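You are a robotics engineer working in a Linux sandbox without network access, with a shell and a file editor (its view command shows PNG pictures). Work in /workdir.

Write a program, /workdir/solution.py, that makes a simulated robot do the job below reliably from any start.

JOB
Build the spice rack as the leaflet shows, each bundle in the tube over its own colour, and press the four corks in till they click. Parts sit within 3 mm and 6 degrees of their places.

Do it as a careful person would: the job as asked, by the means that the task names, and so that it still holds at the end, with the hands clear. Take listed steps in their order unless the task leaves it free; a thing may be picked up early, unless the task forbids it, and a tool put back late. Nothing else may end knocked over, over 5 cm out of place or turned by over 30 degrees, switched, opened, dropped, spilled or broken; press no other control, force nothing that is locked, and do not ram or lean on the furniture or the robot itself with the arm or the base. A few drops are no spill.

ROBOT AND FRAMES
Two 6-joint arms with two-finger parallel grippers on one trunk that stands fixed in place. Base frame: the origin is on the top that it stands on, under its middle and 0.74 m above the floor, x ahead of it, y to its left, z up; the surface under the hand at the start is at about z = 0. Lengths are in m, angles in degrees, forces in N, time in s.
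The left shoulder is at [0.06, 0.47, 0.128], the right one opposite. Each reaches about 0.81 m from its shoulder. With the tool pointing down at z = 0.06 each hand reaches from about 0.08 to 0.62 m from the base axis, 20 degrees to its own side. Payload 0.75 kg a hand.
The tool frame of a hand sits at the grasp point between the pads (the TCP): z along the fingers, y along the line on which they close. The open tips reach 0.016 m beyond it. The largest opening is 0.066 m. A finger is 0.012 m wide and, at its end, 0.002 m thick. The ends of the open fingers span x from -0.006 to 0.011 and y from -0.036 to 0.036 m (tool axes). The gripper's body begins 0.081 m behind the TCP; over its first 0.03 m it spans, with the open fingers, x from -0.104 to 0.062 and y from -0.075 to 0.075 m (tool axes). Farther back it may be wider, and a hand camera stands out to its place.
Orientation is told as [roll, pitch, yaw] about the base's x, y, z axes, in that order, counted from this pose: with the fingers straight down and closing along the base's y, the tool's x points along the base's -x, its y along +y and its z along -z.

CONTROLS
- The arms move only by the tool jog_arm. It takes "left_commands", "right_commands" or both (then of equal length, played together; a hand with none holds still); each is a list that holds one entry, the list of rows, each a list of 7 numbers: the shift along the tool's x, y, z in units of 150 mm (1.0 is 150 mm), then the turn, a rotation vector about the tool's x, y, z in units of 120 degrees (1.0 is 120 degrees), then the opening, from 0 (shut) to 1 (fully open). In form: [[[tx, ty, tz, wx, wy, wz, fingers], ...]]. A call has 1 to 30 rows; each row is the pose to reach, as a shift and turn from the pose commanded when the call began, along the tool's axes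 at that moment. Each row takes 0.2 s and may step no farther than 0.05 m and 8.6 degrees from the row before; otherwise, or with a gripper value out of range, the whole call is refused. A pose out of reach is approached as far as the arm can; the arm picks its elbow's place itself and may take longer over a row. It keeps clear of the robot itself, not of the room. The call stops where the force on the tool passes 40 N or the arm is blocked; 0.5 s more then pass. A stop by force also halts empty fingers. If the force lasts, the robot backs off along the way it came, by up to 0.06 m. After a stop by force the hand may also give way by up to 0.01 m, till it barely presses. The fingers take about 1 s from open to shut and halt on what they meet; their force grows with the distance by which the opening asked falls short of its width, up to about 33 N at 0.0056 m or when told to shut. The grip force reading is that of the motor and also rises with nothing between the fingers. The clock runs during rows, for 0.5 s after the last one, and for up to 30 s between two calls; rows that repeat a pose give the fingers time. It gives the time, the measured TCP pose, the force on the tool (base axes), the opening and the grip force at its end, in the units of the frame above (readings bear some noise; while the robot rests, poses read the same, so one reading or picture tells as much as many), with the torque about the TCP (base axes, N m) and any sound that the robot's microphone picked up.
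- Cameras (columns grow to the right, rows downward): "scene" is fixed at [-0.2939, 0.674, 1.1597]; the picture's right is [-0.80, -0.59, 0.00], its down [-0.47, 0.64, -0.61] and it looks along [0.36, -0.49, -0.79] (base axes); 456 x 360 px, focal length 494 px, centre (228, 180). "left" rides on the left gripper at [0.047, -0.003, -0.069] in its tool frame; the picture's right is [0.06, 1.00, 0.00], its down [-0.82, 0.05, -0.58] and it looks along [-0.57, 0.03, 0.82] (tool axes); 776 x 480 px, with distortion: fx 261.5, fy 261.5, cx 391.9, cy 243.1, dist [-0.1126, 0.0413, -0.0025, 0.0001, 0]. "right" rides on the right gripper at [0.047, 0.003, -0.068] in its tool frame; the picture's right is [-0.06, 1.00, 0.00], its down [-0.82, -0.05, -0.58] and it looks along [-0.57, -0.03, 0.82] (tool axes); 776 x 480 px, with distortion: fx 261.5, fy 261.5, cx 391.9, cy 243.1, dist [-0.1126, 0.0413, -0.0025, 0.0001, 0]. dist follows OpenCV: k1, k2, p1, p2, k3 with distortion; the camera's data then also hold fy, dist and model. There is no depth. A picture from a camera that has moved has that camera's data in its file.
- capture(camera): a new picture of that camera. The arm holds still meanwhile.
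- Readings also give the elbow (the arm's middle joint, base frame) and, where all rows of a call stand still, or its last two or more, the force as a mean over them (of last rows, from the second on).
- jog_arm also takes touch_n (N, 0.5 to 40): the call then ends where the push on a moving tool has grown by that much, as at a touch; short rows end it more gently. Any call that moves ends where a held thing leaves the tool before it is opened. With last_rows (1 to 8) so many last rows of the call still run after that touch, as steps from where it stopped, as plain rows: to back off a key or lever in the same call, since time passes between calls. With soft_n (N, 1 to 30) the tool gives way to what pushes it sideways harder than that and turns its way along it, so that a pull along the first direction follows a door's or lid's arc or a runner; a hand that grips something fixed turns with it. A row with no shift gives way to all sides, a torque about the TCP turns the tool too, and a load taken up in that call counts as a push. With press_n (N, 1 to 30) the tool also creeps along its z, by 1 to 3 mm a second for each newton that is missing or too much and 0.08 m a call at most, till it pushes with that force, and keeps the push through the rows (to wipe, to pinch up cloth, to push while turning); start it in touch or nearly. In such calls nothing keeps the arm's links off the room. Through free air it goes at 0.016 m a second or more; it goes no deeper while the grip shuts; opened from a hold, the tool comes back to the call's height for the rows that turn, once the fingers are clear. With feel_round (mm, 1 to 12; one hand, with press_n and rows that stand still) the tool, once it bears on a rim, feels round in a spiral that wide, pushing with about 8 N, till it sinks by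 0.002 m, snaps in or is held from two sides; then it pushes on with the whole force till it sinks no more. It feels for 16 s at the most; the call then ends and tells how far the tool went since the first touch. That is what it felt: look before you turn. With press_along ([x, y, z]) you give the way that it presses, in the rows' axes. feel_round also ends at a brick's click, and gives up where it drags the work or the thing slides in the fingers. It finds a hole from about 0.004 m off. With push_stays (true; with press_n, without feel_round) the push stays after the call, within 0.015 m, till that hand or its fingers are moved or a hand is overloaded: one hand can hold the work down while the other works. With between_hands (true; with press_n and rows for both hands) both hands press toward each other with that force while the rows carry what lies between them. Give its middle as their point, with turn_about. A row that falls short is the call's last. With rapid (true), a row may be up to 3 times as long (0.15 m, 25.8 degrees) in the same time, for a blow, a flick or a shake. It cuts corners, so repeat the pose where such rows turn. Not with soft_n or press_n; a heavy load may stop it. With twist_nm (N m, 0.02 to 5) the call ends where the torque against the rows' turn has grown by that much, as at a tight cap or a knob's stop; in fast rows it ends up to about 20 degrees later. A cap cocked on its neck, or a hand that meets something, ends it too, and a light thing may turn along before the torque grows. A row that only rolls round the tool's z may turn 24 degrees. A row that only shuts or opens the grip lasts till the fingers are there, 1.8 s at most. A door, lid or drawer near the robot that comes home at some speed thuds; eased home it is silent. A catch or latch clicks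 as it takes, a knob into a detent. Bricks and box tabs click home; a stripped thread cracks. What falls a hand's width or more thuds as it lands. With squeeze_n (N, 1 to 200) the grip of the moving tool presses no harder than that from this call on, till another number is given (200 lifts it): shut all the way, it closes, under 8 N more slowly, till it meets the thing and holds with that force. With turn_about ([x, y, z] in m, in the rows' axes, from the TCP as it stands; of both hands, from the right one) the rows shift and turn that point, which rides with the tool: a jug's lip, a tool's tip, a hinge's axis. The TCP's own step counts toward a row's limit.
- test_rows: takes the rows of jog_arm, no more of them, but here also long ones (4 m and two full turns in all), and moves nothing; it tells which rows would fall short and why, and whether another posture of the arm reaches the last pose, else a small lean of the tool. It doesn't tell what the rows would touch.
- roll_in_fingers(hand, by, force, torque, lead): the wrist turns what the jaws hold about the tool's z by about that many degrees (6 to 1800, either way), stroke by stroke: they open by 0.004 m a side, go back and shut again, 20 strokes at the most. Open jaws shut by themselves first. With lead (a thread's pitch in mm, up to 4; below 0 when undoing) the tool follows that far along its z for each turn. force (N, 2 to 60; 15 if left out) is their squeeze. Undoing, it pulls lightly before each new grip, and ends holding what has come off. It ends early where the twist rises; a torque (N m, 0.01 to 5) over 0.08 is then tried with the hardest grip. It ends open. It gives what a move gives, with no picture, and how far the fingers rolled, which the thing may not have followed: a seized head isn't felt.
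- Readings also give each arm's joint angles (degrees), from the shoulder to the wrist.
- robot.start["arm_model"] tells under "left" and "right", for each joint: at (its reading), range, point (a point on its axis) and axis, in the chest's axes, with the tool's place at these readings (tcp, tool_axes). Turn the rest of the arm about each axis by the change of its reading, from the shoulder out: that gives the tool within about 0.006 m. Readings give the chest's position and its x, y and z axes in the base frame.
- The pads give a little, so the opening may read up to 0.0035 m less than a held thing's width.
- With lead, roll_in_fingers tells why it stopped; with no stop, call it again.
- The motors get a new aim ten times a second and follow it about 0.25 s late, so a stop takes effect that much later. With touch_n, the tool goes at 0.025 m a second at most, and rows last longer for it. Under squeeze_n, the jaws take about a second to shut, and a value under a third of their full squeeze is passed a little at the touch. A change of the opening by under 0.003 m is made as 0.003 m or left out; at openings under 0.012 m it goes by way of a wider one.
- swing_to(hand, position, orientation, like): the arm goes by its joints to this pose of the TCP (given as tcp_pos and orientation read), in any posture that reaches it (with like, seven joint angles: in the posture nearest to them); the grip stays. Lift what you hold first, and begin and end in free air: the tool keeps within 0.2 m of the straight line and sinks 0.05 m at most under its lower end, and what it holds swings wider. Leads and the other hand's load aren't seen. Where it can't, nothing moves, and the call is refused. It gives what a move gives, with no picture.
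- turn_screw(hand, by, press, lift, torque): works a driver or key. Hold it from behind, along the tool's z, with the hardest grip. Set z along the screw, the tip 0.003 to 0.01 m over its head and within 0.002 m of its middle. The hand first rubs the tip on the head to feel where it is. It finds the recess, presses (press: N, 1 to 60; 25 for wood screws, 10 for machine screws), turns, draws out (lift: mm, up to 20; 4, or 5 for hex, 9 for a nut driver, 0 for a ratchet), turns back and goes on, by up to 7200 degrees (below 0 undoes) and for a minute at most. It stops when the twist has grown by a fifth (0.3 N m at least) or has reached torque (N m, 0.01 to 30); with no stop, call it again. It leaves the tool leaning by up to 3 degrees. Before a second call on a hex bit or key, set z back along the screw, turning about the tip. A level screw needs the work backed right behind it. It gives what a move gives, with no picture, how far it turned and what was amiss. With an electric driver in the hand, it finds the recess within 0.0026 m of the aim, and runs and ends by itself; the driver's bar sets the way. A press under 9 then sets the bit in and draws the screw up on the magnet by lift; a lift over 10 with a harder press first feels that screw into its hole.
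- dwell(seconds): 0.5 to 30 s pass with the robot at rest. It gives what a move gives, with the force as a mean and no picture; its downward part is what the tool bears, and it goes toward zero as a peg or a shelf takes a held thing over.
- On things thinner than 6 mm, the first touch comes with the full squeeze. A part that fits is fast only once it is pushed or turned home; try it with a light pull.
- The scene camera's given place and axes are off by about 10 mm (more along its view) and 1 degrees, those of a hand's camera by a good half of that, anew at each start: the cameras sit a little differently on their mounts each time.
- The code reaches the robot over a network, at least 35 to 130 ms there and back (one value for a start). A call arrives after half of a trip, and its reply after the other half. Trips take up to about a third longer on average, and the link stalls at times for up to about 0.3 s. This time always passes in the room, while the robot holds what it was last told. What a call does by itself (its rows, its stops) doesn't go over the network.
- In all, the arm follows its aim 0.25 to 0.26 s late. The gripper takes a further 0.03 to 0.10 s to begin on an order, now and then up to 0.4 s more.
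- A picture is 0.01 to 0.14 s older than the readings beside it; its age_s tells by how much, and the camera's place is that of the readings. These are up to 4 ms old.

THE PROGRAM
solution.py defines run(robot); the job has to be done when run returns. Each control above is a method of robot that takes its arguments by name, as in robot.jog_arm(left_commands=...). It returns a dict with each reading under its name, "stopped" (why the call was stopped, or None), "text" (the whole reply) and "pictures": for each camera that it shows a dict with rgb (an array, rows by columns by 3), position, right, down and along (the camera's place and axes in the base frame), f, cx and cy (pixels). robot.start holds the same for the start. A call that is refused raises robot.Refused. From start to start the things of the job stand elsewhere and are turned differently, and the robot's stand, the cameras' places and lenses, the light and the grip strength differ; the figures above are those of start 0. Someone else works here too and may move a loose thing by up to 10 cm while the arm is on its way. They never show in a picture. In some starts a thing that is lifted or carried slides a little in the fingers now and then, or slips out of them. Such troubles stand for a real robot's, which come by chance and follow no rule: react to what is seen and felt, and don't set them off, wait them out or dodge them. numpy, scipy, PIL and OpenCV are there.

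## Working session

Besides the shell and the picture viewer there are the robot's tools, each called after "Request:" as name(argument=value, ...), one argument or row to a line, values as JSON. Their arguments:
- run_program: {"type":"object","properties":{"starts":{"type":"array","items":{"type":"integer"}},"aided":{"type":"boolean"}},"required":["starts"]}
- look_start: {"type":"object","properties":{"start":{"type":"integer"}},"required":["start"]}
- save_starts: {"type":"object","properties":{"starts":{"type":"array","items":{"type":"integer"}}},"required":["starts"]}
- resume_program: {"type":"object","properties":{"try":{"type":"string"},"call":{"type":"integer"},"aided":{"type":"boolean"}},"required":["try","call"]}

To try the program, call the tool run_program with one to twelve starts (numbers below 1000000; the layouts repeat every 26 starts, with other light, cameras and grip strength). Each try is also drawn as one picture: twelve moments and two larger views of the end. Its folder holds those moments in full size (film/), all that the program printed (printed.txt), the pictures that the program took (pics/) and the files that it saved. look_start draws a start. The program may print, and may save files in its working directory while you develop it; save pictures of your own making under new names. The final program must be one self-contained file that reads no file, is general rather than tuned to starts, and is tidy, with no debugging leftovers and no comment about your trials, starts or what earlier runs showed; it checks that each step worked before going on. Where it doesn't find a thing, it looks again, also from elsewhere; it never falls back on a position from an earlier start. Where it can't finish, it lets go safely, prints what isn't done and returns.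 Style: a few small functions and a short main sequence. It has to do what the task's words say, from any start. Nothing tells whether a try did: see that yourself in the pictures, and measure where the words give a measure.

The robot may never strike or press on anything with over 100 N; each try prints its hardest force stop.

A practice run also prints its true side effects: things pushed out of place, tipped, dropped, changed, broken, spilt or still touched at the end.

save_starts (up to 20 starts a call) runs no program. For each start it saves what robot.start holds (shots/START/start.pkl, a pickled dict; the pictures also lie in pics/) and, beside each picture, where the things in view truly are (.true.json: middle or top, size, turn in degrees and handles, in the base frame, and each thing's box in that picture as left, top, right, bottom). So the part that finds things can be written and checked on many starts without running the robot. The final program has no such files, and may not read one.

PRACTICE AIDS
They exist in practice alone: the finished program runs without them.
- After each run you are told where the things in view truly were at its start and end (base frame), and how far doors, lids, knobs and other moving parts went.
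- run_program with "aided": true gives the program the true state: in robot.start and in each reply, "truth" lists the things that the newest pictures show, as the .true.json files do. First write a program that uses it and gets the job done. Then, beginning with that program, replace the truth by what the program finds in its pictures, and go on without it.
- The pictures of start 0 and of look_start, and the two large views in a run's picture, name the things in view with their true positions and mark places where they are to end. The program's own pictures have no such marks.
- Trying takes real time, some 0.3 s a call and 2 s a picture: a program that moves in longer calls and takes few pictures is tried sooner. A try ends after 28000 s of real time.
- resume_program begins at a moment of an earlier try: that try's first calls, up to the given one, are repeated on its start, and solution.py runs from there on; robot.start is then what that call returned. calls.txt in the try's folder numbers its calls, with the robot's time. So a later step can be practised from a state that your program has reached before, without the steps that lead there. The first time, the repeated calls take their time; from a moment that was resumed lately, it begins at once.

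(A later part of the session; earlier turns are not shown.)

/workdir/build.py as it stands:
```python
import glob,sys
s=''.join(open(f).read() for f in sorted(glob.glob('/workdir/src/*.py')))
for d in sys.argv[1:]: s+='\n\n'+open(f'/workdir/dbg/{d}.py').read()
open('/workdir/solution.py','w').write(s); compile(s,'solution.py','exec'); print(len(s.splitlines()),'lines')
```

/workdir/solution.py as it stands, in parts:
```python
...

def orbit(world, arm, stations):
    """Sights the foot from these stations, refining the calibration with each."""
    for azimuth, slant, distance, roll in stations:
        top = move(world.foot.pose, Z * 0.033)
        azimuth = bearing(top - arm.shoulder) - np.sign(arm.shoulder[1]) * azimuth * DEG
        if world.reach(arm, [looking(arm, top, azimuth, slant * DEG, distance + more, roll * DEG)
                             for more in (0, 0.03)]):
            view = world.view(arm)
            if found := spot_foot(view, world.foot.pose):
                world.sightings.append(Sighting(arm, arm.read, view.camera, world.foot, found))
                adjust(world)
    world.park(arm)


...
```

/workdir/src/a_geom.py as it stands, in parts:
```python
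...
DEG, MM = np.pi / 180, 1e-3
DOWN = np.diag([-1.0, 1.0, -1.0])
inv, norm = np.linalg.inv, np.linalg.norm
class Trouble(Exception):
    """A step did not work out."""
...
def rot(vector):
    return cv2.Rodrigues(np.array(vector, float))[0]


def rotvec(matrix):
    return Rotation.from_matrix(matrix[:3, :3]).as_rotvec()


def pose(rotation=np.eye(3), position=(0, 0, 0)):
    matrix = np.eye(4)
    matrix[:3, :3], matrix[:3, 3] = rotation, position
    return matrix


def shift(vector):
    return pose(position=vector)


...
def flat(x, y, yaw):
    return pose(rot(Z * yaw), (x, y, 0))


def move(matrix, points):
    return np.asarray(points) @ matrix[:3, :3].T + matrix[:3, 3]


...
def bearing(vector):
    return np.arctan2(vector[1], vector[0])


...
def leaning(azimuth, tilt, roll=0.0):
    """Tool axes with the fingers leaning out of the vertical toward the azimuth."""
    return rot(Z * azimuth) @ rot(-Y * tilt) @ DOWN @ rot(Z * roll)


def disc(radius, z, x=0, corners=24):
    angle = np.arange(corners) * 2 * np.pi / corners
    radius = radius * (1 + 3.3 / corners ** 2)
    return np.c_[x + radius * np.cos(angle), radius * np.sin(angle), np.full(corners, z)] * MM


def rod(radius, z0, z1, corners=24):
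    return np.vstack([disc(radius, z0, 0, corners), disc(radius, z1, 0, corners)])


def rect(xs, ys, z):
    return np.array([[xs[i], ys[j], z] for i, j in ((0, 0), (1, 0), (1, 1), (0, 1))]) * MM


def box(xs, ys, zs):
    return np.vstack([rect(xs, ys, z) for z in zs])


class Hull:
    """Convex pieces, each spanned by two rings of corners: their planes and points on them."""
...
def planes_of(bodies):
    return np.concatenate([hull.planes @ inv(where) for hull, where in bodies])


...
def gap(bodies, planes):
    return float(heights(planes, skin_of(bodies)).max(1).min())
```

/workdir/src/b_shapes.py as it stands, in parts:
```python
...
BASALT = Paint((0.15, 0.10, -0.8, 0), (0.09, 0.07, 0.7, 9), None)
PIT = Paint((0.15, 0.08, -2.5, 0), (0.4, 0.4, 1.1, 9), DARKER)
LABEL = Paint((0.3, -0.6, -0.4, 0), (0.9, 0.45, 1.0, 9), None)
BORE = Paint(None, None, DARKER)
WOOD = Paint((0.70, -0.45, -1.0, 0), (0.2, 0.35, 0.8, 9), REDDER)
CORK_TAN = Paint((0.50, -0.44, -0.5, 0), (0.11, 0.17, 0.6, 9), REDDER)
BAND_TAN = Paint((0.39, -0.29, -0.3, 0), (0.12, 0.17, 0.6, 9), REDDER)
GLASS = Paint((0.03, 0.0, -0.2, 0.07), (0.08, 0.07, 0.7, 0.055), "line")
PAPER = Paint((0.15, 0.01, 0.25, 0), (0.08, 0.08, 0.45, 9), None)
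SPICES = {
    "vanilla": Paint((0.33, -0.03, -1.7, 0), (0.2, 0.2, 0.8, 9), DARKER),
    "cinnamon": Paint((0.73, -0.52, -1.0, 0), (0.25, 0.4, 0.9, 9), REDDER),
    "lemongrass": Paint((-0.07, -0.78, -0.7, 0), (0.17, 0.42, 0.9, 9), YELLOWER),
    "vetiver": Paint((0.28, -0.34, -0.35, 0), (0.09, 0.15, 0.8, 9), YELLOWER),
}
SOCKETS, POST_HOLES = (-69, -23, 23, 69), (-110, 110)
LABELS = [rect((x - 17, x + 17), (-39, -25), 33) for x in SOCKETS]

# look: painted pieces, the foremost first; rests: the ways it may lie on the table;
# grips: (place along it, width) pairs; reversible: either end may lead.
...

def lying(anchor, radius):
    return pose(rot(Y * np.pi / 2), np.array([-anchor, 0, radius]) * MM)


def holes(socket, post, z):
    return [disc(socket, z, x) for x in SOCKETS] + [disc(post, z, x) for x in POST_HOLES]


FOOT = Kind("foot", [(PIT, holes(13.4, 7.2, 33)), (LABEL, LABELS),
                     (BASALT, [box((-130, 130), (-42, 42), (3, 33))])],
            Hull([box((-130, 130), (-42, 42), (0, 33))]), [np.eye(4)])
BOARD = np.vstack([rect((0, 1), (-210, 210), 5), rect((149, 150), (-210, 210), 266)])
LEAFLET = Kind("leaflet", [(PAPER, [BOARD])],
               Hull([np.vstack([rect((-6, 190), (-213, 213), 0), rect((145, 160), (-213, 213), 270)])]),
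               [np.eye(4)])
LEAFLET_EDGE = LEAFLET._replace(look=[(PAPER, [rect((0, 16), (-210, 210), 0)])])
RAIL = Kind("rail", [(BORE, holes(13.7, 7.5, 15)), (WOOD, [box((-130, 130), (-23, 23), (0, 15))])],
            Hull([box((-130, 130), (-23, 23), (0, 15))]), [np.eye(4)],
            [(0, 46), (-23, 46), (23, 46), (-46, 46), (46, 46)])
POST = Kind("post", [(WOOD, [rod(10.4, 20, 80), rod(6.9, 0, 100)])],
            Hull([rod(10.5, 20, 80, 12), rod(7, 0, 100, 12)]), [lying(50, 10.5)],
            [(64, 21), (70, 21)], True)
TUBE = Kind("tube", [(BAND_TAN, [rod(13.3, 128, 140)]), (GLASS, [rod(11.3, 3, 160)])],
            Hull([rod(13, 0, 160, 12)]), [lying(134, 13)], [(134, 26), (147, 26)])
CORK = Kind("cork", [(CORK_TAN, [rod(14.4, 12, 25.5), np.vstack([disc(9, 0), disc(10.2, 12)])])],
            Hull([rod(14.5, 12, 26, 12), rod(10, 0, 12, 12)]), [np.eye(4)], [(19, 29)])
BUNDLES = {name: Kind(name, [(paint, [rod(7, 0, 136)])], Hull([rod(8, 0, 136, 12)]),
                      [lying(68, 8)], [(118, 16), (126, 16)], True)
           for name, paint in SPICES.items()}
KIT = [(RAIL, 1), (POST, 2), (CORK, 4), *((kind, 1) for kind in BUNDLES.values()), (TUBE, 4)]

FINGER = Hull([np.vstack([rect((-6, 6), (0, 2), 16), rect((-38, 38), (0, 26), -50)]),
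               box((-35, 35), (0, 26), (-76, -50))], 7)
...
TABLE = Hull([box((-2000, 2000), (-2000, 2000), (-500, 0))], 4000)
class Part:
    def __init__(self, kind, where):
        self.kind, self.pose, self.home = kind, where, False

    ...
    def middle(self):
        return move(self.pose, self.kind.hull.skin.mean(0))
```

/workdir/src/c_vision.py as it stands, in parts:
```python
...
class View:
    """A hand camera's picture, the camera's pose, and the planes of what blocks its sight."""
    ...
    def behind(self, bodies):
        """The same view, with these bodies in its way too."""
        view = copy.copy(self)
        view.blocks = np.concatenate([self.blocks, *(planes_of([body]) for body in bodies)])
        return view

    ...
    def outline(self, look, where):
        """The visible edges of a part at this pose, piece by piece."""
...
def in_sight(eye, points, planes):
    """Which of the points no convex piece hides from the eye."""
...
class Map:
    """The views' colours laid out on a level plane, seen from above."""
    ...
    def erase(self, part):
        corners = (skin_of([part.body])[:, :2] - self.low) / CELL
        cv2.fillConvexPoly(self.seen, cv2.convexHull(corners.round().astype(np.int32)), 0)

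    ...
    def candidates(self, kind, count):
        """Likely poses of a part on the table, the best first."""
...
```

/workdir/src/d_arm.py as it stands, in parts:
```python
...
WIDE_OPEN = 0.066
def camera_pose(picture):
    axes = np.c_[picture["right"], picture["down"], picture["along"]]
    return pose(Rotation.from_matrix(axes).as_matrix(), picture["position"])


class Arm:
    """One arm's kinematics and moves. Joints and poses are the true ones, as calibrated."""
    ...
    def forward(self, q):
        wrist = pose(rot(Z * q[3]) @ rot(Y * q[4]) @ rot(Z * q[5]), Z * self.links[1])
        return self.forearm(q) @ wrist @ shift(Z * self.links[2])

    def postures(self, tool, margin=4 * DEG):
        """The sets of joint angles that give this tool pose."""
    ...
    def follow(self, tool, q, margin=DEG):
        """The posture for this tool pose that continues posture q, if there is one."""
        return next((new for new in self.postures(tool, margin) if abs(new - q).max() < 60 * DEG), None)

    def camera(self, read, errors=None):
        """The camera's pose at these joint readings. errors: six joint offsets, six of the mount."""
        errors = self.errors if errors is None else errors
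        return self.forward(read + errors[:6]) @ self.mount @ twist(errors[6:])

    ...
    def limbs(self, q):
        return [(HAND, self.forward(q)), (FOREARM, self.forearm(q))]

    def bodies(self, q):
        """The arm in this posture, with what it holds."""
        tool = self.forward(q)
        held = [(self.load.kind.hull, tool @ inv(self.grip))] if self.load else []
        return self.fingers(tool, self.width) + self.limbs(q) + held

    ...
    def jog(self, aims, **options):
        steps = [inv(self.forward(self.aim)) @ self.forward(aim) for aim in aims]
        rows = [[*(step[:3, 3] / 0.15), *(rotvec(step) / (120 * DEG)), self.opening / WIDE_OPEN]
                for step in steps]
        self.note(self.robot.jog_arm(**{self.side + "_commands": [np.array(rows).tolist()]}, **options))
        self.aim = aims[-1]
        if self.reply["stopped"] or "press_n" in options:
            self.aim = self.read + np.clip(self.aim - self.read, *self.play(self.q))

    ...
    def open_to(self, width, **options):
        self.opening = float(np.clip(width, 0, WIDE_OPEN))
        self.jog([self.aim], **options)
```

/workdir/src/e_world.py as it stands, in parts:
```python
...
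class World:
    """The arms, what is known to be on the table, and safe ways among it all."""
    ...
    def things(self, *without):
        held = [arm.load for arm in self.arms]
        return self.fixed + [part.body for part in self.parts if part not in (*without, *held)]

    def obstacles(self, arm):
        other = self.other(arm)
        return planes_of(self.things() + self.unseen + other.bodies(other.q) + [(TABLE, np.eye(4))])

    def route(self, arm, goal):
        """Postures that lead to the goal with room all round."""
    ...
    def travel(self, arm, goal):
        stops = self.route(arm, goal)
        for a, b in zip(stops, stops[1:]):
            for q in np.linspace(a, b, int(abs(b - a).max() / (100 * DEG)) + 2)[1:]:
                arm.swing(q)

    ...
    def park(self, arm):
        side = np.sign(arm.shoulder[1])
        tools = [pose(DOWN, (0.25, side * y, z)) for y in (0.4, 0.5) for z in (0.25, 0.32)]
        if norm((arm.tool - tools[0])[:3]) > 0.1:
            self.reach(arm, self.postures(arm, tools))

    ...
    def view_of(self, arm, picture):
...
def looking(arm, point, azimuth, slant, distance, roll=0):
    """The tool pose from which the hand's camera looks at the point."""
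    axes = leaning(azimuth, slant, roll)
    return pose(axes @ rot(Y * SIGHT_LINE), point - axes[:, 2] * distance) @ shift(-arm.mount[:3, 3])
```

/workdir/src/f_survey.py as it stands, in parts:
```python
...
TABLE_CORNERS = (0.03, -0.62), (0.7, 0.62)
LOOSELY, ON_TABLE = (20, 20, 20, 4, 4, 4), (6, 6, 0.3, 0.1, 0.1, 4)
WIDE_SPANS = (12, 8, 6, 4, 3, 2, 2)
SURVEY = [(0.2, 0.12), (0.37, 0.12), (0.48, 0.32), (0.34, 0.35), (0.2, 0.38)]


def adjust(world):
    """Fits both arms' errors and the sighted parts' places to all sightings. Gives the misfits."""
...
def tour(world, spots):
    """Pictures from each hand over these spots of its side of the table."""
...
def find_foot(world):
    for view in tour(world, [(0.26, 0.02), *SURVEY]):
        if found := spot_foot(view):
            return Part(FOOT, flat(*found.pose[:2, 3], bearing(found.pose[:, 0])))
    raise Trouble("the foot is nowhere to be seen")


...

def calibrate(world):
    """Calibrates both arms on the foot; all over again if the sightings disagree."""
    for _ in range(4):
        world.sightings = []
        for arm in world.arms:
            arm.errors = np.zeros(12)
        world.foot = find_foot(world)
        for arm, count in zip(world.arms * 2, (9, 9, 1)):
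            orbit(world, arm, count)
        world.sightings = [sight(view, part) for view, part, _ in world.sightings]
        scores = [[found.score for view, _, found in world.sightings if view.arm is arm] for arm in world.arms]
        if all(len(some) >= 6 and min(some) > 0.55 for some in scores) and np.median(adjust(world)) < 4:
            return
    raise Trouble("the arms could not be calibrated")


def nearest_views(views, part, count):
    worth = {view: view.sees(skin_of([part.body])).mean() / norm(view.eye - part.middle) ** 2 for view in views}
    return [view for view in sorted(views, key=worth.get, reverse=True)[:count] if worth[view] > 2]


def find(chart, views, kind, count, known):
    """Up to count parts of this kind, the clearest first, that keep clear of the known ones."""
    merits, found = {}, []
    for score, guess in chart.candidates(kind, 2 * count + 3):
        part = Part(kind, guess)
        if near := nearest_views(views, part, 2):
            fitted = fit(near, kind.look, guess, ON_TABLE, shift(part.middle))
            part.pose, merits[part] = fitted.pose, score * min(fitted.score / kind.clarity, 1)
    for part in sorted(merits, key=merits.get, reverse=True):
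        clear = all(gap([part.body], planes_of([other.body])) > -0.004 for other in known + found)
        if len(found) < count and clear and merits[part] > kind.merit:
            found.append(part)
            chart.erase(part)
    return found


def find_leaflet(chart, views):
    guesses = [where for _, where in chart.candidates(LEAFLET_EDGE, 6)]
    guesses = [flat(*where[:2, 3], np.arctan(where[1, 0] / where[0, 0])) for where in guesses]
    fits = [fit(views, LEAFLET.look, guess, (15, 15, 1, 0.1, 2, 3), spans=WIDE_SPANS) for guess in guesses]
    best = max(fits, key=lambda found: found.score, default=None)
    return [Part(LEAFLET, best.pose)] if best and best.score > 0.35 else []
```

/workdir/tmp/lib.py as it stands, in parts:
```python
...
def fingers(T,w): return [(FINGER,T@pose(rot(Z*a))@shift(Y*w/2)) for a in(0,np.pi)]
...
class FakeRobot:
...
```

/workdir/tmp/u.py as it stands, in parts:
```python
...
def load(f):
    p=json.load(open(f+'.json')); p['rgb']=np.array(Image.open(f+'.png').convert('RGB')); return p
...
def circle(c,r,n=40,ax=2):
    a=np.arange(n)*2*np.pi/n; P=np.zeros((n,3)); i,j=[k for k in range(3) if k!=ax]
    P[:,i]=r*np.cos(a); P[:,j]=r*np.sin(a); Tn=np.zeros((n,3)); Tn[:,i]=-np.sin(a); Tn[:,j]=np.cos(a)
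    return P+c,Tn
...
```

```bash
cd /workdir && python - <<'E'
s=open('src/b_shapes.py').read()
a=s.index('# look: painted'); b=s.index('def lying')
s=s[:a]+'''# look: painted pieces, the foremost first; rests: the ways it may lie on the table; sure: the
# least match from above and the least outline fit that count as seeing it; holds: the points
# to take it by; width: across the fingers; reversible: either end may lead.
Kind = namedtuple("Kind", "name look hull rests sure holds width reversible", defaults=((), 0, False))


'''+s[b:]
a=s.index('FOOT = Kind'); b=s.index('KIT =')
s=s[:a]+'''FOOT = Kind("foot", [(PIT, holes(13.4, 7.2, 33)), (LABEL, LABELS),
                     (BASALT, [box((-130, 130), (-42, 42), (3, 33))])],
            Hull([box((-130, 130), (-42, 42), (0, 33))]), [np.eye(4)], (0.3, 0.65))
BOARD = np.vstack([rect((0, 1), (-210, 210), 5), rect((149, 150), (-210, 210), 266)])
LEAFLET = Kind("leaflet", [(PAPER, [BOARD])],
               Hull([np.vstack([rect((-6, 190), (-213, 213), 0), rect((145, 160), (-213, 213), 270)])]),
               [np.eye(4)], (0.15, 0.35))
LEAFLET_EDGE = LEAFLET._replace(look=[(PAPER, [rect((0, 16), (-210, 210), 0)])])
RAIL = Kind("rail", [(BORE, holes(13.7, 7.5, 15)), (WOOD, [box((-130, 130), (-23, 23), (0, 15))])],
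            Hull([box((-130, 130), (-23, 23), (0, 15))]), [np.eye(4)], (0.42, 0.5),
            [(x, 0, 7.5) for x in (0, -23, 23, -46, 46)], 46 * MM)
POST = Kind("post", [(WOOD, [rod(10.4, 20, 80), rod(6.9, 0, 100)])],
            Hull([rod(10.5, 20, 80, 12), rod(7, 0, 100, 12)]), [lying(50, 10.5)], (0.42, 0.5),
            [(0, 0, 62), (0, 0, 69)], 21 * MM, True)
TUBE = Kind("tube", [(BAND_TAN, [rod(13.3, 128, 140)]), (GLASS, [rod(11.3, 3, 160)])],
            Hull([rod(13, 0, 160, 12)]), [lying(134, 13)], (0.21, 0.1),
            [(0, 0, 118), (0, 0, 146)], 26 * MM)
CORK = Kind("cork", [(CORK_TAN, [rod(14.4, 12, 25.5), np.vstack([disc(9, 0), disc(10.2, 12)])])],
            Hull([rod(14.5, 12, 26, 12), rod(10, 0, 12, 12)]), [np.eye(4)], (0.5, 0.35),
            [(0, 0, 24)], 29 * MM)
BUNDLES = {name: Kind(name + " bundle", [(paint, [rod(7, 0, 136)])], Hull([rod(8, 0, 136, 12)]),
                      [lying(68, 8)], (0.35, 0.2), [(0, 0, 122)], 16 * MM, True)
           for name, paint in SPICES.items()}
'''+s[b:]
s=s.replace("[(RAIL, 1), (POST, 2), (CORK, 4), *((kind, 1) for kind in BUNDLES.values()), (TUBE, 4)]","[(RAIL, 1), (POST, 2), (CORK, 4), *((kind, 1) for kind in BUNDLES.values()), (TUBE, 4)]")
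open('src/b_shapes.py','w').write(s)

s=open('src/f_survey.py').read()
a=s.index('def find(chart')
s=s[:a]+'''def find(chart, views, kind, count, known):
    """Up to count parts of this kind, the clearest first, that keep clear of the known ones."""
    found = []
    for match, guess in chart.candidates(kind, 2 * count + 3):
        part = Part(kind, guess)
        near = nearest_views(views, part, 2)
        if len(found) < count and match > kind.sure[0] and near:
            part.pose, score, _ = fit(near, kind.look, guess, ON_TABLE, shift(part.middle))
            others = planes_of([other.body for other in known + found])
            if score > kind.sure[1] and gap([part.body], others) > -0.005:
                found.append(part)
                chart.erase(part)
    return found


def find_leaflet(chart, views):
    guesses = [flat(*where[:2, 3], np.arctan(where[1, 0] / where[0, 0]))
               for _, where in chart.candidates(LEAFLET_EDGE, 6)]
    fits = [fit(views, LEAFLET.look, guess, (15, 15, 1, 0.1, 2, 3), spans=WIDE_SPANS) for guess in guesses]
    best = max(fits, key=lambda found: found.score, default=None)
    return [Part(LEAFLET, best.pose, True)] if best and best.score > LEAFLET.sure[1] else []


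def survey(world):
    """Looks the table over and notes where the loose parts lie; from more spots if any is missing."""
    views = []
    for spots in (SURVEY, SURVEY_MORE):
        views += tour(world, spots)
        fixed = [part for part in world.parts if part.home]
        clear = [view.behind([part.body for part in fixed if part.kind is not LEAFLET]) for view in views]
        chart, loose, missing = Map(clear, 0.012, *TABLE_CORNERS), [], 0
        if not any(part.kind is LEAFLET for part in fixed):
            leaflet = find_leaflet(chart, clear)
            fixed, missing = fixed + leaflet, not leaflet
        for kind, count in KIT:
            count -= sum(part.kind is kind for part in fixed)
            found = find(chart, clear, kind, count, fixed + loose) if count else []
            loose, missing = loose + found, missing + count - len(found)
        world.parts = fixed + loose
        if not missing:
            break
    if any(part.kind is LEAFLET for part in world.parts):
        world.unseen = []
    for arm in world.arms:
        if colours := [view.table_colour for view in views if view.arm is arm]:
            arm.table_colour = np.median(colours, 0)
'''
s=s.replace('''(0.2, 0.38)]
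''','''(0.2, 0.38)]
SURVEY_MORE = [(0.14, 0.22), (0.28, 0.0), (0.42, 0.02), (0.42, 0.22), (0.5, 0.45), (0.33, 0.52)]
''')
s=s.replace("return Part(FOOT, flat(*found.pose[:2, 3], bearing(found.pose[:, 0])))","return Part(FOOT, flat(*found.pose[:2, 3], bearing(found.pose[:, 0])), True)")
s=s.replace("np.median(adjust(world)) < 4:\n","np.median(adjust(world)) < 4:\n            world.parts = [world.foot]\n")
open('src/f_survey.py','w').write(s)
s=open('src/b_shapes.py').read()
s=s.replace('''    def __init__(self, kind, where):
        self.kind, self.pose, self.home = kind, where, False''','''    def __init__(self, kind, where, home=False):
        self.kind, self.pose, self.home = kind, where, home''')
open('src/b_shapes.py','w').write(s)
E
cat > src/g_plan.py <<'E'


# ---------------------------------------------------------------- planning a transfer

# A seat: where a part is let go, in the foot's frame; how far above that it meets the first rim;
# and the rims that guide it, as (part, point of that part) pairs.
Seat = namedtuple("Seat", "kind x z entry guides")
# A plan: the part's pose as taken, the tool in the part's frame, the fingers' opening, the
# posture above the part, and the part's pose when let go.
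Plan = namedtuple("Plan", "cost arm part lying grip opening above goal")
TILTS = np.array([-20, 0, 15, 30, 45]) * DEG
RISE, HOVER, BACK_OFF = 0.06, 0.035, 0.035


def grasps(part):
    """Ways to take a part where it lies, as (the part's pose, the tool's pose)."""
    kind = part.kind
    turned = shift(part.middle) @ flat(0, 0, np.pi) @ shift(-part.middle) @ part.pose
    for lying in [part.pose, turned][:1 + (kind.reversible or kind is RAIL)]:
        if kind is RAIL:
            ways = [(bearing(lying[:, 0]), tilt) for tilt in TILTS[1:]]
        elif abs(lying[2, 2]) < 0.5:
            ways = [(bearing(-lying[:, 2]), tilt) for tilt in TILTS]
        else:
            ways = itertools.product(np.arange(0, 360, 30) * DEG, TILTS[1:])
        for (azimuth, tilt), hold, roll in itertools.product(ways, kind.holds, (0, np.pi)):
            point, axes = move(lying, np.array(hold) * MM), leaning(azimuth, tilt, roll)
            lowest = point[2] - 0.016 * np.cos(tilt) - 0.006 * abs(np.sin(tilt))
            yield lying, pose(axes, point - axes[:, 2] * max(0.0015 - lowest, 0) / np.cos(tilt))


def strain(arm, tools):
    """The easiest way to pass through these tool poses without a change of posture: cost, postures."""
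    options = [(np.inf, None)]
    for q in arm.postures(tools[0]):
        path = [q]
        for tool in tools[1:]:
            path.append(None if path[-1] is None else arm.follow(tool, path[-1], 4 * DEG))
        if path[-1] is not None and abs(np.array(path)[:, 4]).min() > 14 * DEG:
            qs = np.array(path) / DEG
            limit = np.minimum(qs - arm.limits[0] / DEG, arm.limits[1] / DEG - qs).min()
            cost = sum(max(0, 1 - have / want) * 4 for have, want in
                       ((limit, 12), (abs(qs[:, 4]).min(), 35), (qs[:, 2].min(), 45)))
            options.append((cost + abs(qs[:, 3]).max() / 150, path))
    return min(options, key=lambda option: option[0])


def crowding(arm, path, opening, planes):
    """A cost for how close the open fingers and the arm come to things in these postures."""
    with_table = np.concatenate([planes, planes_of([(TABLE, np.eye(4))])])
    room = min(min(gap(arm.fingers(arm.forward(q), opening), planes), gap(arm.limbs(q), with_table) - 0.012)
               for q in path)
    return np.inf if room < 0.001 else 0.012 / min(room, 0.012) - 1


def pick_options(world, arm, part):
    planes = planes_of(world.things(part))
    for lying, tool in grasps(part):
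        cost, path = strain(arm, [shift(Z * RISE) @ tool, tool])
        if path:
            crowd, spare = min((crowding(arm, path[1:], part.kind.width + 2 * spare, planes) + 0.008 / spare, spare)
                               for spare in (0.003, 0.005, 0.008))
            cost += crowd + abs(part.kind.holds[0][0] - move(inv(lying), tool[:3, 3])[0] / MM) / 30 * (part.kind is RAIL)
            if cost < np.inf:
                yield Plan(cost, arm, part, lying, inv(lying) @ tool, part.kind.width + 2 * spare, path[0], None)


def release_opening(kind):
    return kind.width + 0.008


def best_plan(world, options, goals, entry):
    """The cheapest of the options together with one of the goals, if any can be done."""
    best, planes = None, planes_of(world.things())
    trials = []
    for option, goal in itertools.product(options, goals):
        tool = goal @ option.grip
        cost, path = strain(option.arm, [shift(Z * (entry + HOVER)) @ tool, tool, tool @ shift(-Z * BACK_OFF)])
        if path:
            trials.append((option.cost + cost + 2 * max(tool[2, 2], 0), option, goal, path))
    for cost, option, goal, path in sorted(trials, key=lambda trial: trial[0]):
        if best and cost >= best.cost:
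            break
        cost += crowding(option.arm, path, release_opening(option.part.kind), planes)
        if cost < (best.cost if best else np.inf):
            best = option._replace(cost=cost, goal=goal)
    return best


def seat_poses(world, seat):
    turns = (0, 180) if seat.kind is RAIL else range(0, 360, 15)
    return [world.foot.pose @ shift(np.array([seat.x, 0, seat.z]) * MM) @ flat(0, 0, turn * DEG) for turn in turns]


def plan_transfer(world, seat):
    """The best way to bring some loose part of the right kind to the seat."""
    options = [option for part in world.parts if part.kind is seat.kind and not part.home
               for arm in world.arms for option in pick_options(world, arm, part)]
    options = sorted(options, key=lambda option: option.cost)[:250]
    return best_plan(world, options, seat_poses(world, seat), seat.entry * MM)
E
cat > src/h_work.py <<'E'


# ---------------------------------------------------------------- picking and placing

def steer(arm, goal, tolerance=0.0008, tries=3, pace=0.004):
    """Glides to the goal again and again till the tool is sideways within the tolerance."""
    for _ in range(tries):
        arm.glide(goal, pace)
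        if norm((arm.tool - goal)[:2, 3]) < tolerance and abs((arm.tool - goal)[2, 3]) < 0.0015:
            break


def check_hold(arm):
    if not -0.0055 < arm.width - arm.load.kind.width < 0.003:
        raise Trouble(f"the {arm.load.kind.name} is not in the fingers")


def pick(world, plan):
    arm, part = plan.arm, plan.part
    world.park(world.other(arm))
    arm.open_to(WIDE_OPEN)
    world.travel(arm, plan.above)
    view = world.view(arm).behind(world.things(part))
    part.pose, score, _ = fit([view], part.kind.look, plan.lying, (3, 3, 0.3, 0.1, 0.1, 2), shift(part.middle))
    if score < part.kind.sure[1]:
        raise Trouble(f"the {part.kind.name} is no longer where it lay")
    grasp = part.pose @ plan.grip
    arm.open_to(plan.opening)
    steer(arm, shift(Z * 0.03) @ grasp, 0.0012, pace=0.008)
    steer(arm, grasp, 0.0015, 2)
    arm.open_to(0, squeeze_n=200)
    arm.load, arm.grip = part, inv(part.pose) @ shift(Z * (arm.tool - grasp)[2, 3]) @ grasp
    check_hold(arm)
    arm.glide(shift(Z * RISE) @ grasp)
    check_hold(arm)


def stations(world, arm, points):
    """Two postures from which this arm's camera sees the points well, from different sides."""
    other, centre = world.other(arm), np.mean(points, 0)
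    blocks = planes_of(world.things() + other.bodies(other.q))
    ring = np.vstack([point + disc(17, z, 0, 8) for point in points for z in (1, 12)])
    distance = 0.16 + 0.5 * norm(points[0] - centre)
    tools = [looking(arm, centre, azimuth * DEG, slant * DEG, distance + more, roll)
             for azimuth in range(0, 360, 15) for slant in (50, 62, 74) for more in (0, 0.04, 0.09) for roll in (0, np.pi)]
    options = []
    for q in world.postures(arm, tools):
        eye = arm.camera(q - arm.errors[:6])[:3, 3]
        worth = in_sight(eye, ring, blocks).mean() / norm(eye - centre) * (1 - abs(q[3]) / 15)
        options.append((worth, bearing(eye - centre), q))
    pairs = [(a[0] * b[0] * min(abs(np.sin(a[1] - b[1])), 0.9) / (8 + abs(a[2] - b[2]).sum()), a[2], b[2])
             for a, b in itertools.combinations(sorted(options, key=lambda option: -option[0])[:120], 2)]
    if not pairs:
        raise Trouble("there is nowhere to watch from")
    return list(max(pairs, key=lambda pair: pair[0])[1:])


def watch(world, arm, postures):
    views = []
    for q in sorted(postures, key=lambda q: abs(q - arm.q).sum()):
        if abs(q - arm.q).max() > 2 * DEG:
            world.travel(arm, q)
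        views.append(world.view(arm))
    return views


def gauge(world, arm, views, seat, goal):
    """Measures the part in the fingers, and the rims it is to enter. Gives the goal as they show it."""
    part, held = arm.load, arm.tool @ inv(arm.grip)
    found = fit([view.behind(world.things()) for view in views], part.kind.look, held,
                (3, 3, 3, 3, 3, 3), shift(arm.tool[:3, 3]), WIDE_SPANS[1:])
    if found.score < part.kind.sure[1]:
        raise Trouble(f"the {part.kind.name} cannot be made out in the fingers")
    arm.grip, rims = inv(found.pose) @ arm.tool, []
    for guide, point in seat.guides:
        clear = [view.behind([(part.kind.hull, found.pose), *world.things(guide)]) for view in views]
        seen = fit(clear, guide.kind.look, guide.pose, (2, 2, 1.5, 0.4, 0.4, 0.5), shift(move(guide.pose, point)))
        if seen.score < guide.kind.sure[1]:
            raise Trouble(f"the {guide.kind.name} is no longer where it stood")
        rims.append(move(seen.pose, point))
    turn = np.arctan(np.tan(bearing(rims[1] - rims[0]) - bearing(goal[:, 0]))) if len(rims) > 1 else 0
    return pose(rot(Z * turn) @ goal[:3, :3], np.mean(rims, 0) - Z * seat.entry * MM)


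def height_over(arm, goal):
    return (arm.tool @ inv(arm.grip) - goal)[2, 3]


def place(world, plan, seat):
    arm, part, goal, entry = plan.arm, plan.part, plan.goal, seat.entry * MM
    watcher = world.other(arm)

    def over(height):
        return shift(Z * height) @ goal @ arm.grip

    world.travel(arm, strain(arm, [over(entry + HOVER), over(0), over(0) @ shift(-Z * BACK_OFF)])[1][0])
    check_hold(arm)
    steer(arm, over(entry + 0.014), 0.002)
    posts = stations(world, watcher, [move(guide.pose, point) for guide, point in seat.guides])
    goal = gauge(world, arm, watch(world, watcher, posts), seat, goal)
    for height in (0.010, 0.007, 0.005, 0.003):
        arm.glide(over(entry + height), 0.002)
    insert(world, arm, seat, goal, posts)
    arm.open_to(release_opening(part.kind))
    part.pose, part.home, arm.load = goal, True, None
    arm.glide(arm.tool @ shift(-Z * BACK_OFF))
    arm.glide(shift(Z * 0.03) @ arm.tool)
    views = watch(world, watcher, posts)
    return part


def insert(world, arm, seat, goal, posts):
    entry = seat.entry * MM
    for height in np.r_[entry - 0.001, entry - 0.005, np.arange(entry - 0.012, 0, -0.01), -0.003]:
        arm.glide(shift(Z * height) @ goal @ arm.grip, 0.002)
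        if height_over(arm, goal) > max(height, 0) + 0.004:
            axes = arm.forward(arm.aim)[:3, :3]
            arm.jog([arm.aim] * 3, press_n=8, feel_round=4, press_along=(-Z @ axes).tolist())
E
cat > src/i_job.py <<'E'


# ---------------------------------------------------------------- the job

def fill(world, seat):
    plan = plan_transfer(world, seat)
    pick(world, plan)
    return place(world, plan, seat)


def label_order(world):
    return list(BUNDLES.values())


def build(world):
    foot = world.foot
    posts = [fill(world, Seat(POST, x, 13, 20, [(foot, np.array([x, 0, 33]) * MM)])) for x in POST_HOLES]
    rail = fill(world, Seat(RAIL, 0, 93, 20, [(post, Z * 0.1) for post in posts]))
    tubes = [fill(world, Seat(TUBE, x, 13, 95, [(rail, move(inv(rail.pose) @ foot.pose, np.array([x, 0, 108]) * MM))])) for x in SOCKETS]
    for x, tube, kind in zip(SOCKETS, tubes, label_order(world)):
        fill(world, Seat(kind, x, 64, 109, [(tube, Z * 0.16)]))
    for x, tube in zip(SOCKETS, tubes):
        fill(world, Seat(CORK, x, 161, 12, [(tube, Z * 0.16)]))


def run(robot):
    world = World(robot)
    calibrate(world)
    survey(world)
    build(world)
    for arm in world.arms:
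        world.park(arm)
E
cat > dbg/log.py <<'E'
import pickle,time,os,functools,traceback
np.set_printoptions(precision=1,suppress=True,linewidth=200)
LOGF=open('log.txt','w'); T0=time.time(); STATE={'n':0,'fit':0,'quiet':0}
def say(*a): print(f"[{STATE['n']}|{time.time()-T0:.0f}]",*a,file=LOGF,flush=True)
def _show(v,look,M,s=2,pad=25):
    ol=v.outline(look,M)
    if not ol: return np.zeros((20,20,3),np.uint8)
    uv=np.vstack([o[2] for o in ol]); h,w=v.rgb.shape[:2]
    x0,y0=np.maximum(uv.min(0)-pad,0).astype(int); x1,y1=np.minimum(uv.max(0)+pad,(w,h)).astype(int)
    im=cv2.resize(np.clip(v.rgb[y0:y1,x0:x1]*1.4,0,255).astype(np.uint8),None,fx=s,fy=s,interpolation=cv2.INTER_CUBIC)
    for a,b in uv: cv2.circle(im,(int((a-x0+.5)*s),int((b-y0+.5)*s)),0,(0,255,255),-1)
    return im[::-1,::-1]
def _name(look):
    return next((k.name for k in [FOOT,LEAFLET]+[k for k,_ in KIT] if k.look is look),'?')
_fit=fit
def fit(views,look,guess,spread,frame=None,*a,**k):
    f=_fit(views,look,guess,spread,frame,*a,**k)
    if not STATE['quiet']:
        STATE['fit']+=1; fr=guess[:3,3] if frame is None else frame[:3,3]
        say('  fit#%d'%STATE['fit'],_name(look),'%.2f'%f.score,'d',(move(f.pose@inv(guess),fr)-fr)*1000,rotvec(f.pose@inv(guess))/DEG,'sd',np.sqrt(np.diag(f.cover))/np.repeat([MM,DEG],3))
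        ims=[_show(v,look,f.pose) for v in views]; H=max(i.shape[0] for i in ims)
        cv2.imwrite('fit%03d.jpg'%STATE['fit'],np.hstack([np.pad(i,((0,H-i.shape[0]),(0,3),(0,0))) for i in ims])[...,::-1])
        pickle.dump(([(v.tag,v.camera,v.blocks,v.table_colour) for v in views],_name(look),guess,spread,frame,f.pose),open('fit%03d.pkl'%STATE['fit'],'wb'))
    return f
def _wrap(name,quiet=False,after=None):
    fn=globals()[name]
    def w(*a,**k):
        say(name); STATE['quiet']+=quiet
        try: r=fn(*a,**k)
        except Trouble as e: say(name,'TROUBLE',e); raise
        finally: STATE['quiet']-=quiet
        if after: after(r,*a)
        return r
    globals()[name]=w
def _save(world,tag):
    pickle.dump(dict(arms=[{k:v for k,v in vars(a).items() if k not in('robot','load','reply')} for a in world.arms],loads=[a.load and world.parts.index(a.load) for a in world.arms],
        parts=[(p.kind.name,p.pose,p.home) for p in world.parts],unseen=bool(world.unseen)),open(f"state_{STATE['n']}_{tag}.pkl",'wb'))
def _load(world,f):
    d=pickle.load(open(f,'rb')); K={k.name:k for k in [FOOT,LEAFLET]+[k for k,_ in KIT]}
    world.parts=[Part(K[n],p,h) for n,p,h in d['parts']]; world.foot=world.parts[0]; world.unseen=world.unseen if d['unseen'] else []
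    for a,v,l in zip(world.arms,d['arms'],d['loads']): vars(a).update(v); a.load=None if l is None else world.parts[l]
_wrap('calibrate',True,lambda r,w:say('misfit',adjust(w),[round(s.found.score,2) for s in w.sightings],[a.errors[:6]/DEG for a in w.arms]))
_wrap('survey',True,lambda r,w:(say([(p.kind.name,p.middle[:2]*1000) for p in w.parts]),_save(w,'survey')))
def _plan(p,w,seat):
    if p: say('plan',seat.kind.name,seat.x,p.arm.side,'cost %.1f'%p.cost,'open',round(p.opening*1000),'from',p.part.middle*1000,'above',(p.above/DEG).round(),'toolz',(p.goal@p.grip)[:3,2]*10,'toolx',(p.goal@p.grip)[:3,0]*10,'grip',p.grip[:3,3]*1000)
_wrap('plan_transfer',False,_plan); _wrap('pick'); _wrap('place',False,lambda r,w,*a:_save(w,'placed')); _wrap('stations',False,lambda r,w,arm,pts:say('eyes',[(arm.camera(q)[:3,3]-np.mean(pts,0))*1000 for q in r]))
_glide=Arm.glide
def glide(self,goal,*a,**k):
    _glide(self,goal,*a,**k); e=(self.tool-goal)[:3,3]*1000; s=''
    if self.load: s=f"tip {(self.tool@inv(self.grip)-goal@inv(self.grip))[:3,3]*1000} z {(self.tool@inv(self.grip))[2,3]*1000:.1f}"
    say('  glide',self.side[0],'z%.1f'%(goal[2,3]*1000),'err',e,rotvec(self.tool@inv(goal))/DEG,s,'lead',(self.aim-self.read)/DEG,'w%.1f'%(self.width*1000),self.reply['stopped'] or '')
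Arm.glide=glide
class Spy:
    def __init__(s,r): s.r=r; s.start=r.start; s.Refused=r.Refused
    def __getattr__(s,n):
        def f(**k):
            try: r=getattr(s.r,n)(**k)
            except s.r.Refused as e: say('REFUSED',n,e); raise
            STATE['n']+=1
            if n=='capture': STATE['truth']=r.get('truth'); STATE['pic']=f"{STATE['n']:03d}_{k['camera']}"
            extra=[l for l in r['text'].split('\n') if not l.startswith(('left_','right_','time_s','chest'))]
            if n!='capture' and (r['stopped'] or 'press_n' in k or 'sound' in r['text']): say('  ',n,{a:b for a,b in k.items() if 'commands' not in a},r['stopped'],extra)
            return r
        return f
_view=World.view
def view(self,arm):
    v=_view(self,arm); v.tag=STATE['pic']
    if not STATE['quiet']: say('  view',v.tag)
    return v
World.view=view
_run=run
def run(robot):
    try: _run(Spy(robot))
    except Exception: say(traceback.format_exc()); print(traceback.format_exc()[-400:])
E
python build.py log
```

```text
1188 lines
```

Request:
run_program(
  starts=[5],
  aided=true,
)

```text
start 5: the program ran to its end; ended at 178 s after 103 calls; force stops 0; side effects: rack post1 is still touched; picture: runs/017_start5/film.png
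truly, at the start (base frame, m): basalt foot middle [0.298, -0.024, 0.017], turned -90.0 degrees; rack post middle [0.222, 0.263, 0.011], turned 19.0 degrees; rack post middle [0.231, -0.408, 0.011], turned -127.0 degrees; rack rail middle [0.328, 0.302, 0.008], turned 78.0 degrees; spice tube middle [0.215, -0.28, 0.013], turned 90.0 degrees; spice tube middle [0.215, -0.24, 0.013], turned 90.0 degrees; spice tube middle [0.2, -0.191, 0.013], turned 92.0 degrees; spice tube middle [0.395, -0.28, 0.013], turned 90.0 degrees; vanilla bundle middle [0.194, -0.326, 0.008], turned 82.0 degrees; cinnamon bundle middle [0.378, -0.2, 0.008], turned 91.0 degrees; lemongrass bundle middle [0.385, -0.236, 0.008], turned 88.0 degrees; vetiver bundle middle [0.384, -0.334, 0.008], turned 85.0 degrees; tube cork middle [0.32, -0.427, 0.013], turned 164.0 degrees; tube cork middle [0.49, -0.339, 0.013], turned 28.0 degrees; tube cork middle [0.404, 0.051, 0.013], turned 105.0 degrees; tube cork middle [0.213, 0.012, 0.013], turned -54.0 degrees
truly, at the end (base frame, m): basalt foot middle [0.298, -0.024, 0.017], turned -90.0 degrees; rack post middle [0.222, 0.262, 0.072], turned 18.0 degrees; rack post middle [0.231, -0.408, 0.011], turned -127.0 degrees; rack rail middle [0.328, 0.302, 0.008], turned 78.0 degrees; spice tube middle [0.215, -0.28, 0.013], turned 90.0 degrees; spice tube middle [0.215, -0.24, 0.013], turned 90.0 degrees; spice tube middle [0.2, -0.191, 0.013], turned 92.0 degrees; spice tube middle [0.395, -0.28, 0.013], turned 90.0 degrees; vanilla bundle middle [0.194, -0.326, 0.008], turned 82.0 degrees; cinnamon bundle middle [0.378, -0.2, 0.008], turned 91.0 degrees; lemongrass bundle middle [0.385, -0.236, 0.008], turned 88.0 degrees; vetiver bundle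 middle [0.384, -0.334, 0.008], turned 85.0 degrees; tube cork middle [0.32, -0.427, 0.013], turned 164.0 degrees; tube cork middle [0.49, -0.339, 0.013], turned 28.0 degrees; tube cork middle [0.404, 0.051, 0.013], turned 105.0 degrees; tube cork middle [0.213, 0.012, 0.013], turned -54.0 degrees
])
    ~~~~~~~~~~~~^^^^^^^^^^^^^^^^^^^^^^^^^^^^^^^^^^^^^^^^^^^^^^^^^^^^^^^^^^^^^^^^^^^^^^^^^^^^^^^^^^^^^^^^
  File "solution.py", line 658, in travel
    arm.swing(q)
    ~~~~~~~~~^^^
  File "solution.py", line 566, in swing
    raise Trouble(f"the {self.side} arm cannot swing there: {refusal}") from refusal
<run_path>.Trouble: the left arm cannot swing there: it found no way there; nothing moved
```

```bash
cd /workdir && cut -c1-420 runs/017_start5/log.txt | head -40
```

```text
[0|0] calibrate
[73|121] misfit [1.4 1.7 1.6 0.5 1.1 1.1 0.8 1.3 1.  1.5 1.5 1.5 0.8 0.6 1.4 3.8 0.9 0.9 1.6] [np.float64(0.88), np.float64(0.94), np.float64(0.99), np.float64(0.85), np.float64(0.99), np.float64(0.87), np.float64(0.89), np.float64(0.9), np.float64(0.98), np.float64(0.91), np.float64(0.89), np.float64(0.88), np.float64(0.88), np.float64(0.88), np.float64(0.92), np.float64(0.94), np.float64(0.84), np.float64(0.92), np
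[73|121] survey
[94|158] [('foot', array([301.4, -23.7])), ('leaflet', array([784.1,  -5. ])), ('rail', array([329.1, 303. ])), ('post', array([223.2, 261.4])), ('post', array([ 236.4, -408.2])), ('cork', array([ 493.6, -337.7])), ('cork', array([ 324.7, -426.5])), ('cork', array([406.6,  51.2])), ('cork', array([216.1,  11.6])), ('vanilla bundle', array([ 199.1, -326.1])), ('cinnamon bundle', array([ 381.8, -200.1])), ('lemongrass 
[94|158] plan_transfer
[94|159] plan post -110 left cost 1.1 open 37 from [223.2 261.4  10.1] above [-56.   3. 117.   4.  74.  13.] toolz [ 5.  -8.3 -2.6] toolx [-1.3  2.2 -9.7] grip [-8.   0.  71.1]
[94|159] pick
[97|171]   view 097_left
[97|171]   fit#1 post 0.94 d [ 0.4  1.  -0. ] [-0.  -0.   0.1] sd [0.1 0.1 0.3 0.1 0.1 0.1]
[99|173]   glide l z48.5 err [-0.4 -0.4 -0.8] [-0.2  0.   0.3]  lead [ 0.1 -0.  -0.1  0.   0.1 -0. ] w36.9 
[100|175]   glide l z18.5 err [-0.4 -1.   0.1] [0.  0.1 0. ]  lead [-0.  -0.1  0.2  0.3 -0.4 -0.1] w36.9 
[102|178]   glide l z78.5 err [ 0.8 -2.2  0.5] [-0.3  0.1  0.2] tip [ 0.6 -2.3  0.2] z 71.1 lead [ 0.1 -2.  -0.4  0.   0.2  0.1] w19.5 
[102|178] place
[102|178] REFUSED swing_to it found no way there; nothing moved
[102|178] place TROUBLE the left arm cannot swing there: it found no way there; nothing moved
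[102|178] Traceback (most recent call last):
  File "solution.py", line 562, in swing
    self.note(self.robot.swing_to(hand=self.side, position=tool[:3, 3].tolist(),
              ~~~~~~~~~~~~~~~~~~~^^^^^^^^^^^^^^^^^^^^^^^^^^^^^^^^^^^^^^^^^^^^^^^
                                  orientation=angles.tolist(),
                                  ^^^^^^^^^^^^^^^^^^^^^^^^^^^^
                                  like=np.insert(aim * self.signs / DEG, 2, 0).tolist()))
                                  ^^^^^^^^^^^^^^^^^^^^^^^^^^^^^^^^^^^^^^^^^^^^^^^^^^^^^^
  File "solution.py", line 1171, in f
    try: r=getattr(s.r,n)(**k)
           ~~~~~~~~~~~~~~^^^^^
           ~~~~~~~~~~~~^^
Refused: it found no way there; nothing moved

The above exception was the direct cause of the following exception:

Traceback (most recent call last):
  File "solution.py", line 1187, in run
    try: _run(Spy(robot))
         ~~~~^^^^^^^^^^^^
  File "solution.py", line 1110, in run
```

```bash
cd /workdir && cat >> tmp/lib.py <<'E'
def load_world(run,state=None,n=5):
    f=sorted(glob.glob(f'/workdir/runs/{run}/state_*.pkl'),key=lambda f:int(f.split('_')[-2]))[-1] if state is None else glob.glob(f'/workdir/runs/{run}/state_{state}_*.pkl')[0]
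    n=int(f.split('/')[3].split('start')[1].split('_')[0])%26
    world=World(FakeRobot(pickle.load(open(f'/workdir/shots/{n}/start.pkl','rb'))))
    d=pickle.load(open(f,'rb')); K={k.name:k for k in [FOOT,LEAFLET]+[k for k,_ in KIT]}
    world.parts=[Part(K[n],p,h) for n,p,h in d['parts']]; world.foot=world.parts[0]; world.unseen=world.unseen if d['unseen'] else []
    for a,v,l in zip(world.arms,d['arms'],d['loads']): vars(a).update(v); a.load=None if l is None else world.parts[l]
    return world
def load_pic(run,tag):
    import json
    p=json.load(open(glob.glob(f'/workdir/runs/{run}/pics/{tag}.json')[0])); p['rgb']=cv2.imread(glob.glob(f'/workdir/runs/{run}/pics/{tag}.png')[0])[...,::-1]; return p
def load_fit(run,n):
    vs,name,guess,spread,frame,M=pickle.load(open(glob.glob(f'/workdir/runs/{run}/fit{n:03d}.pkl')[0],'rb')); K={k.name:k for k in [FOOT,LEAFLET]+[k for k,_ in KIT]}
    return [View(load_pic(run,t),c,b,col) for t,c,b,col in vs],K[name],guess,spread,frame,M
def pic_view(world,run,tag):
    p=load_pic(run,tag); arm=world.arms['right' in tag]; T=camera_pose(p)@inv(arm.mount)
    arm.read=min(arm.postures(T,-1),key=lambda q:abs(q[3])); return world.view_of(arm,p)
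E
cat > tmp/a.py <<'E'
from lib import *
w=load_world('017_start5'); seat=Seat(POST,-110,13,20,[]); p=plan_transfer(w,seat); a=p.arm; w.other(a).read=w.other(a).postures(pose(DOWN,(.25,-.4,.25)))[0]
a.read=p.above-a.errors[:6]; a.load=p.part; a.grip=p.grip; a.width=.02
t=p.goal@p.grip; q=strain(a,[shift(Z*.055)@t,t])[1][0]; R=w.route(a,q); print(np.array(R)/DEG)
for s in np.linspace(0,1,6): print(a.forward(R[0]+(R[1]-R[0])*s)[:3,3]*1000)
import os; tags=sorted(f[:-4] for f in os.listdir('/workdir/runs/017_start5/pics') if f.endswith('png') and 73<int(f[:3])<=94); print(tags)
w.unseen=[1]; a.load=None; a.width=.066
V=[pic_view(w,'017_start5',t) for t in tags]; chart=Map(V,.012,*TABLE_CORNERS)
for m,g in chart.candidates(LEAFLET_EDGE,6):
    g=flat(*g[:2,3],np.arctan(g[1,0]/g[0,0])); f=fit(V,LEAFLET.look,g,(15,15,1,.1,2,3),spans=WIDE_SPANS); print(round(m,2),g[:2,3],f.pose[:2,3],round(f.score,2))
E
cd tmp; python a.py
```

```text
[[-56.13   3.2  117.42   3.99  73.92  13.38]
 [-57.09 -16.98 126.76  22.76  -5.16 -22.15]
 [-57.09   1.27 140.55   3.33 -36.86  -2.13]]
[229.68 241.25  78.51]
[263.   206.67  87.93]
[290.42 170.35 115.66]
[307.07 136.56 159.62]
[309.41 109.56 215.89]
[295.71  93.11 279.14]
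['074_right', '079_right', '083_right', '089_right', '093_left']
0.25 [ 0.47 -0.03] [ 0.48 -0.03] 0.51
0.25 [ 0.48 -0.03] [ 0.48 -0.03] 0.53
0.18 [ 0.52 -0.13] [ 0.51 -0.14] 0.34
0.17 [ 0.55 -0.08] [ 0.54 -0.08] 0.23
0.17 [ 0.53 -0.11] [ 0.52 -0.1 ] 0.26
0.17 [ 0.52 -0.15] [ 0.52 -0.16] 0.24
```

```bash
cd /workdir && ls runs/017_start5/pics | tr '\n' ' '; sed -n 70,110p runs/017_start5/calls.txt | tr '\n' ';'; cat > tmp/b.py <<'E'
from lib import *
w=load_world('017_start5'); print([(p.kind.name,p.pose[:3,3]) for p in w.parts[:2]]); seat=Seat(POST,-110,13,20,[]); p=plan_transfer(w,seat); a=p.arm; w.other(a).read=w.other(a).postures(pose(DOWN,(.25,-.4,.25)))[0]
a.read=p.above-a.errors[:6]; a.load=p.part; a.grip=p.grip; a.width=.02
t=p.goal@p.grip; q=strain(a,[shift(Z*.055)@t,t])[1][0]; pl=w.obstacles(a)
for s in np.linspace(0,1,11): qq=a.q+(q-a.q)*s; print(a.forward(qq)[:3,3]*1000,np.array([gap([b],pl) for b in a.bodies(qq)])*1000)
E
cd tmp; python b.py
```

```text
000_left.json 000_left.png 000_right.json 000_right.png 000_scene.json 000_scene.png 003_left.json 003_left.png 006_left.json 006_left.png 011_left.json 011_left.png 016_left.json 016_left.png 021_left.json 021_left.png 025_left.json 025_left.png 029_left.json 029_left.png 035_left.json 035_left.png 040_left.json 040_left.png 045_left.json 045_left.png 050_right.json 050_right.png 054_right.json 054_right.png 060_right.json 060_right.png 065_right.json 065_right.png 070_right.json 070_right.png 074_right.json 074_right.png 079_right.json 079_right.png 083_right.json 083_right.png 089_right.json 089_right.png 093_left.json 093_left.png 096_left.json 096_left.png 098_left.json 098_left.png 101_left.json 101_left.png 103_left.json 103_left.png 105_left.json 105_left.png 107_right.json 107_right.png 109_right.json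 109_right.png 112_right.json 112_right.png 114_right.json 114_right.png 116_right.json 116_right.png 120_left.json 120_left.png 70 126.6 s capture;71 129.7 s swing_to;72 131.5 s swing_to;73 131.6 s capture;74 134.9 s swing_to;75 136.5 s swing_to;76 136.5 s capture;77 137.9 s swing_to;78 138.0 s capture;79 139.4 s swing_to;80 139.5 s capture;81 141.0 s swing_to;82 141.1 s capture;83 142.4 s swing_to;84 142.5 s capture;85 144.3 s swing_to;86 144.4 s capture;87 145.8 s swing_to;88 145.8 s capture;89 147.3 s swing_to;90 147.3 s capture;91 148.9 s swing_to;92 148.9 s capture;93 150.3 s swing_to;94 150.4 s capture;95 167.4 s jog_arm;96 169.1 s swing_to;97 169.1 s capture;98 170.4 s jog_arm;99 171.8 s jog_arm;100 173.9 s jog_arm;101 175.1 s jog_arm;102 177.3 s jog_arm;[('foot', array([ 0.3 , -0.02,  0.  ])), ('leaflet', array([0.69, 0.  , 0.  ]))]
[229.68 241.25  78.51] [ 50.98  61.5  100.11 109.22  48.51]
[241.58 220.46  63.82] [ 33.43  46.91  96.45 107.    35.39]
[253.13 199.3   54.18] [ 24.01  33.78  88.3  102.97  18.23]
[263.98 178.44  49.64] [18.81 19.56 79.81 97.85  4.34]
[273.79 158.55  50.1 ] [19.2  24.05 68.69 92.62 -3.48]
[282.24 140.29  55.36] [27.2  17.01 60.6  87.29 -5.24]
[289.06 124.28  65.1 ] [18.51 14.86 56.61 81.85 -1.04]
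[294.   111.08  78.89] [31.53 29.86 56.63 76.33  7.22]
[296.85 101.22  96.24] [50.07 48.86 56.55 70.71 -0.12]
[297.45  95.11 116.54] [69.42 68.08 52.13 68.34 10.95]
[295.71  93.11 139.14] [82.37 82.37 60.37 66.51 35.  ]
```

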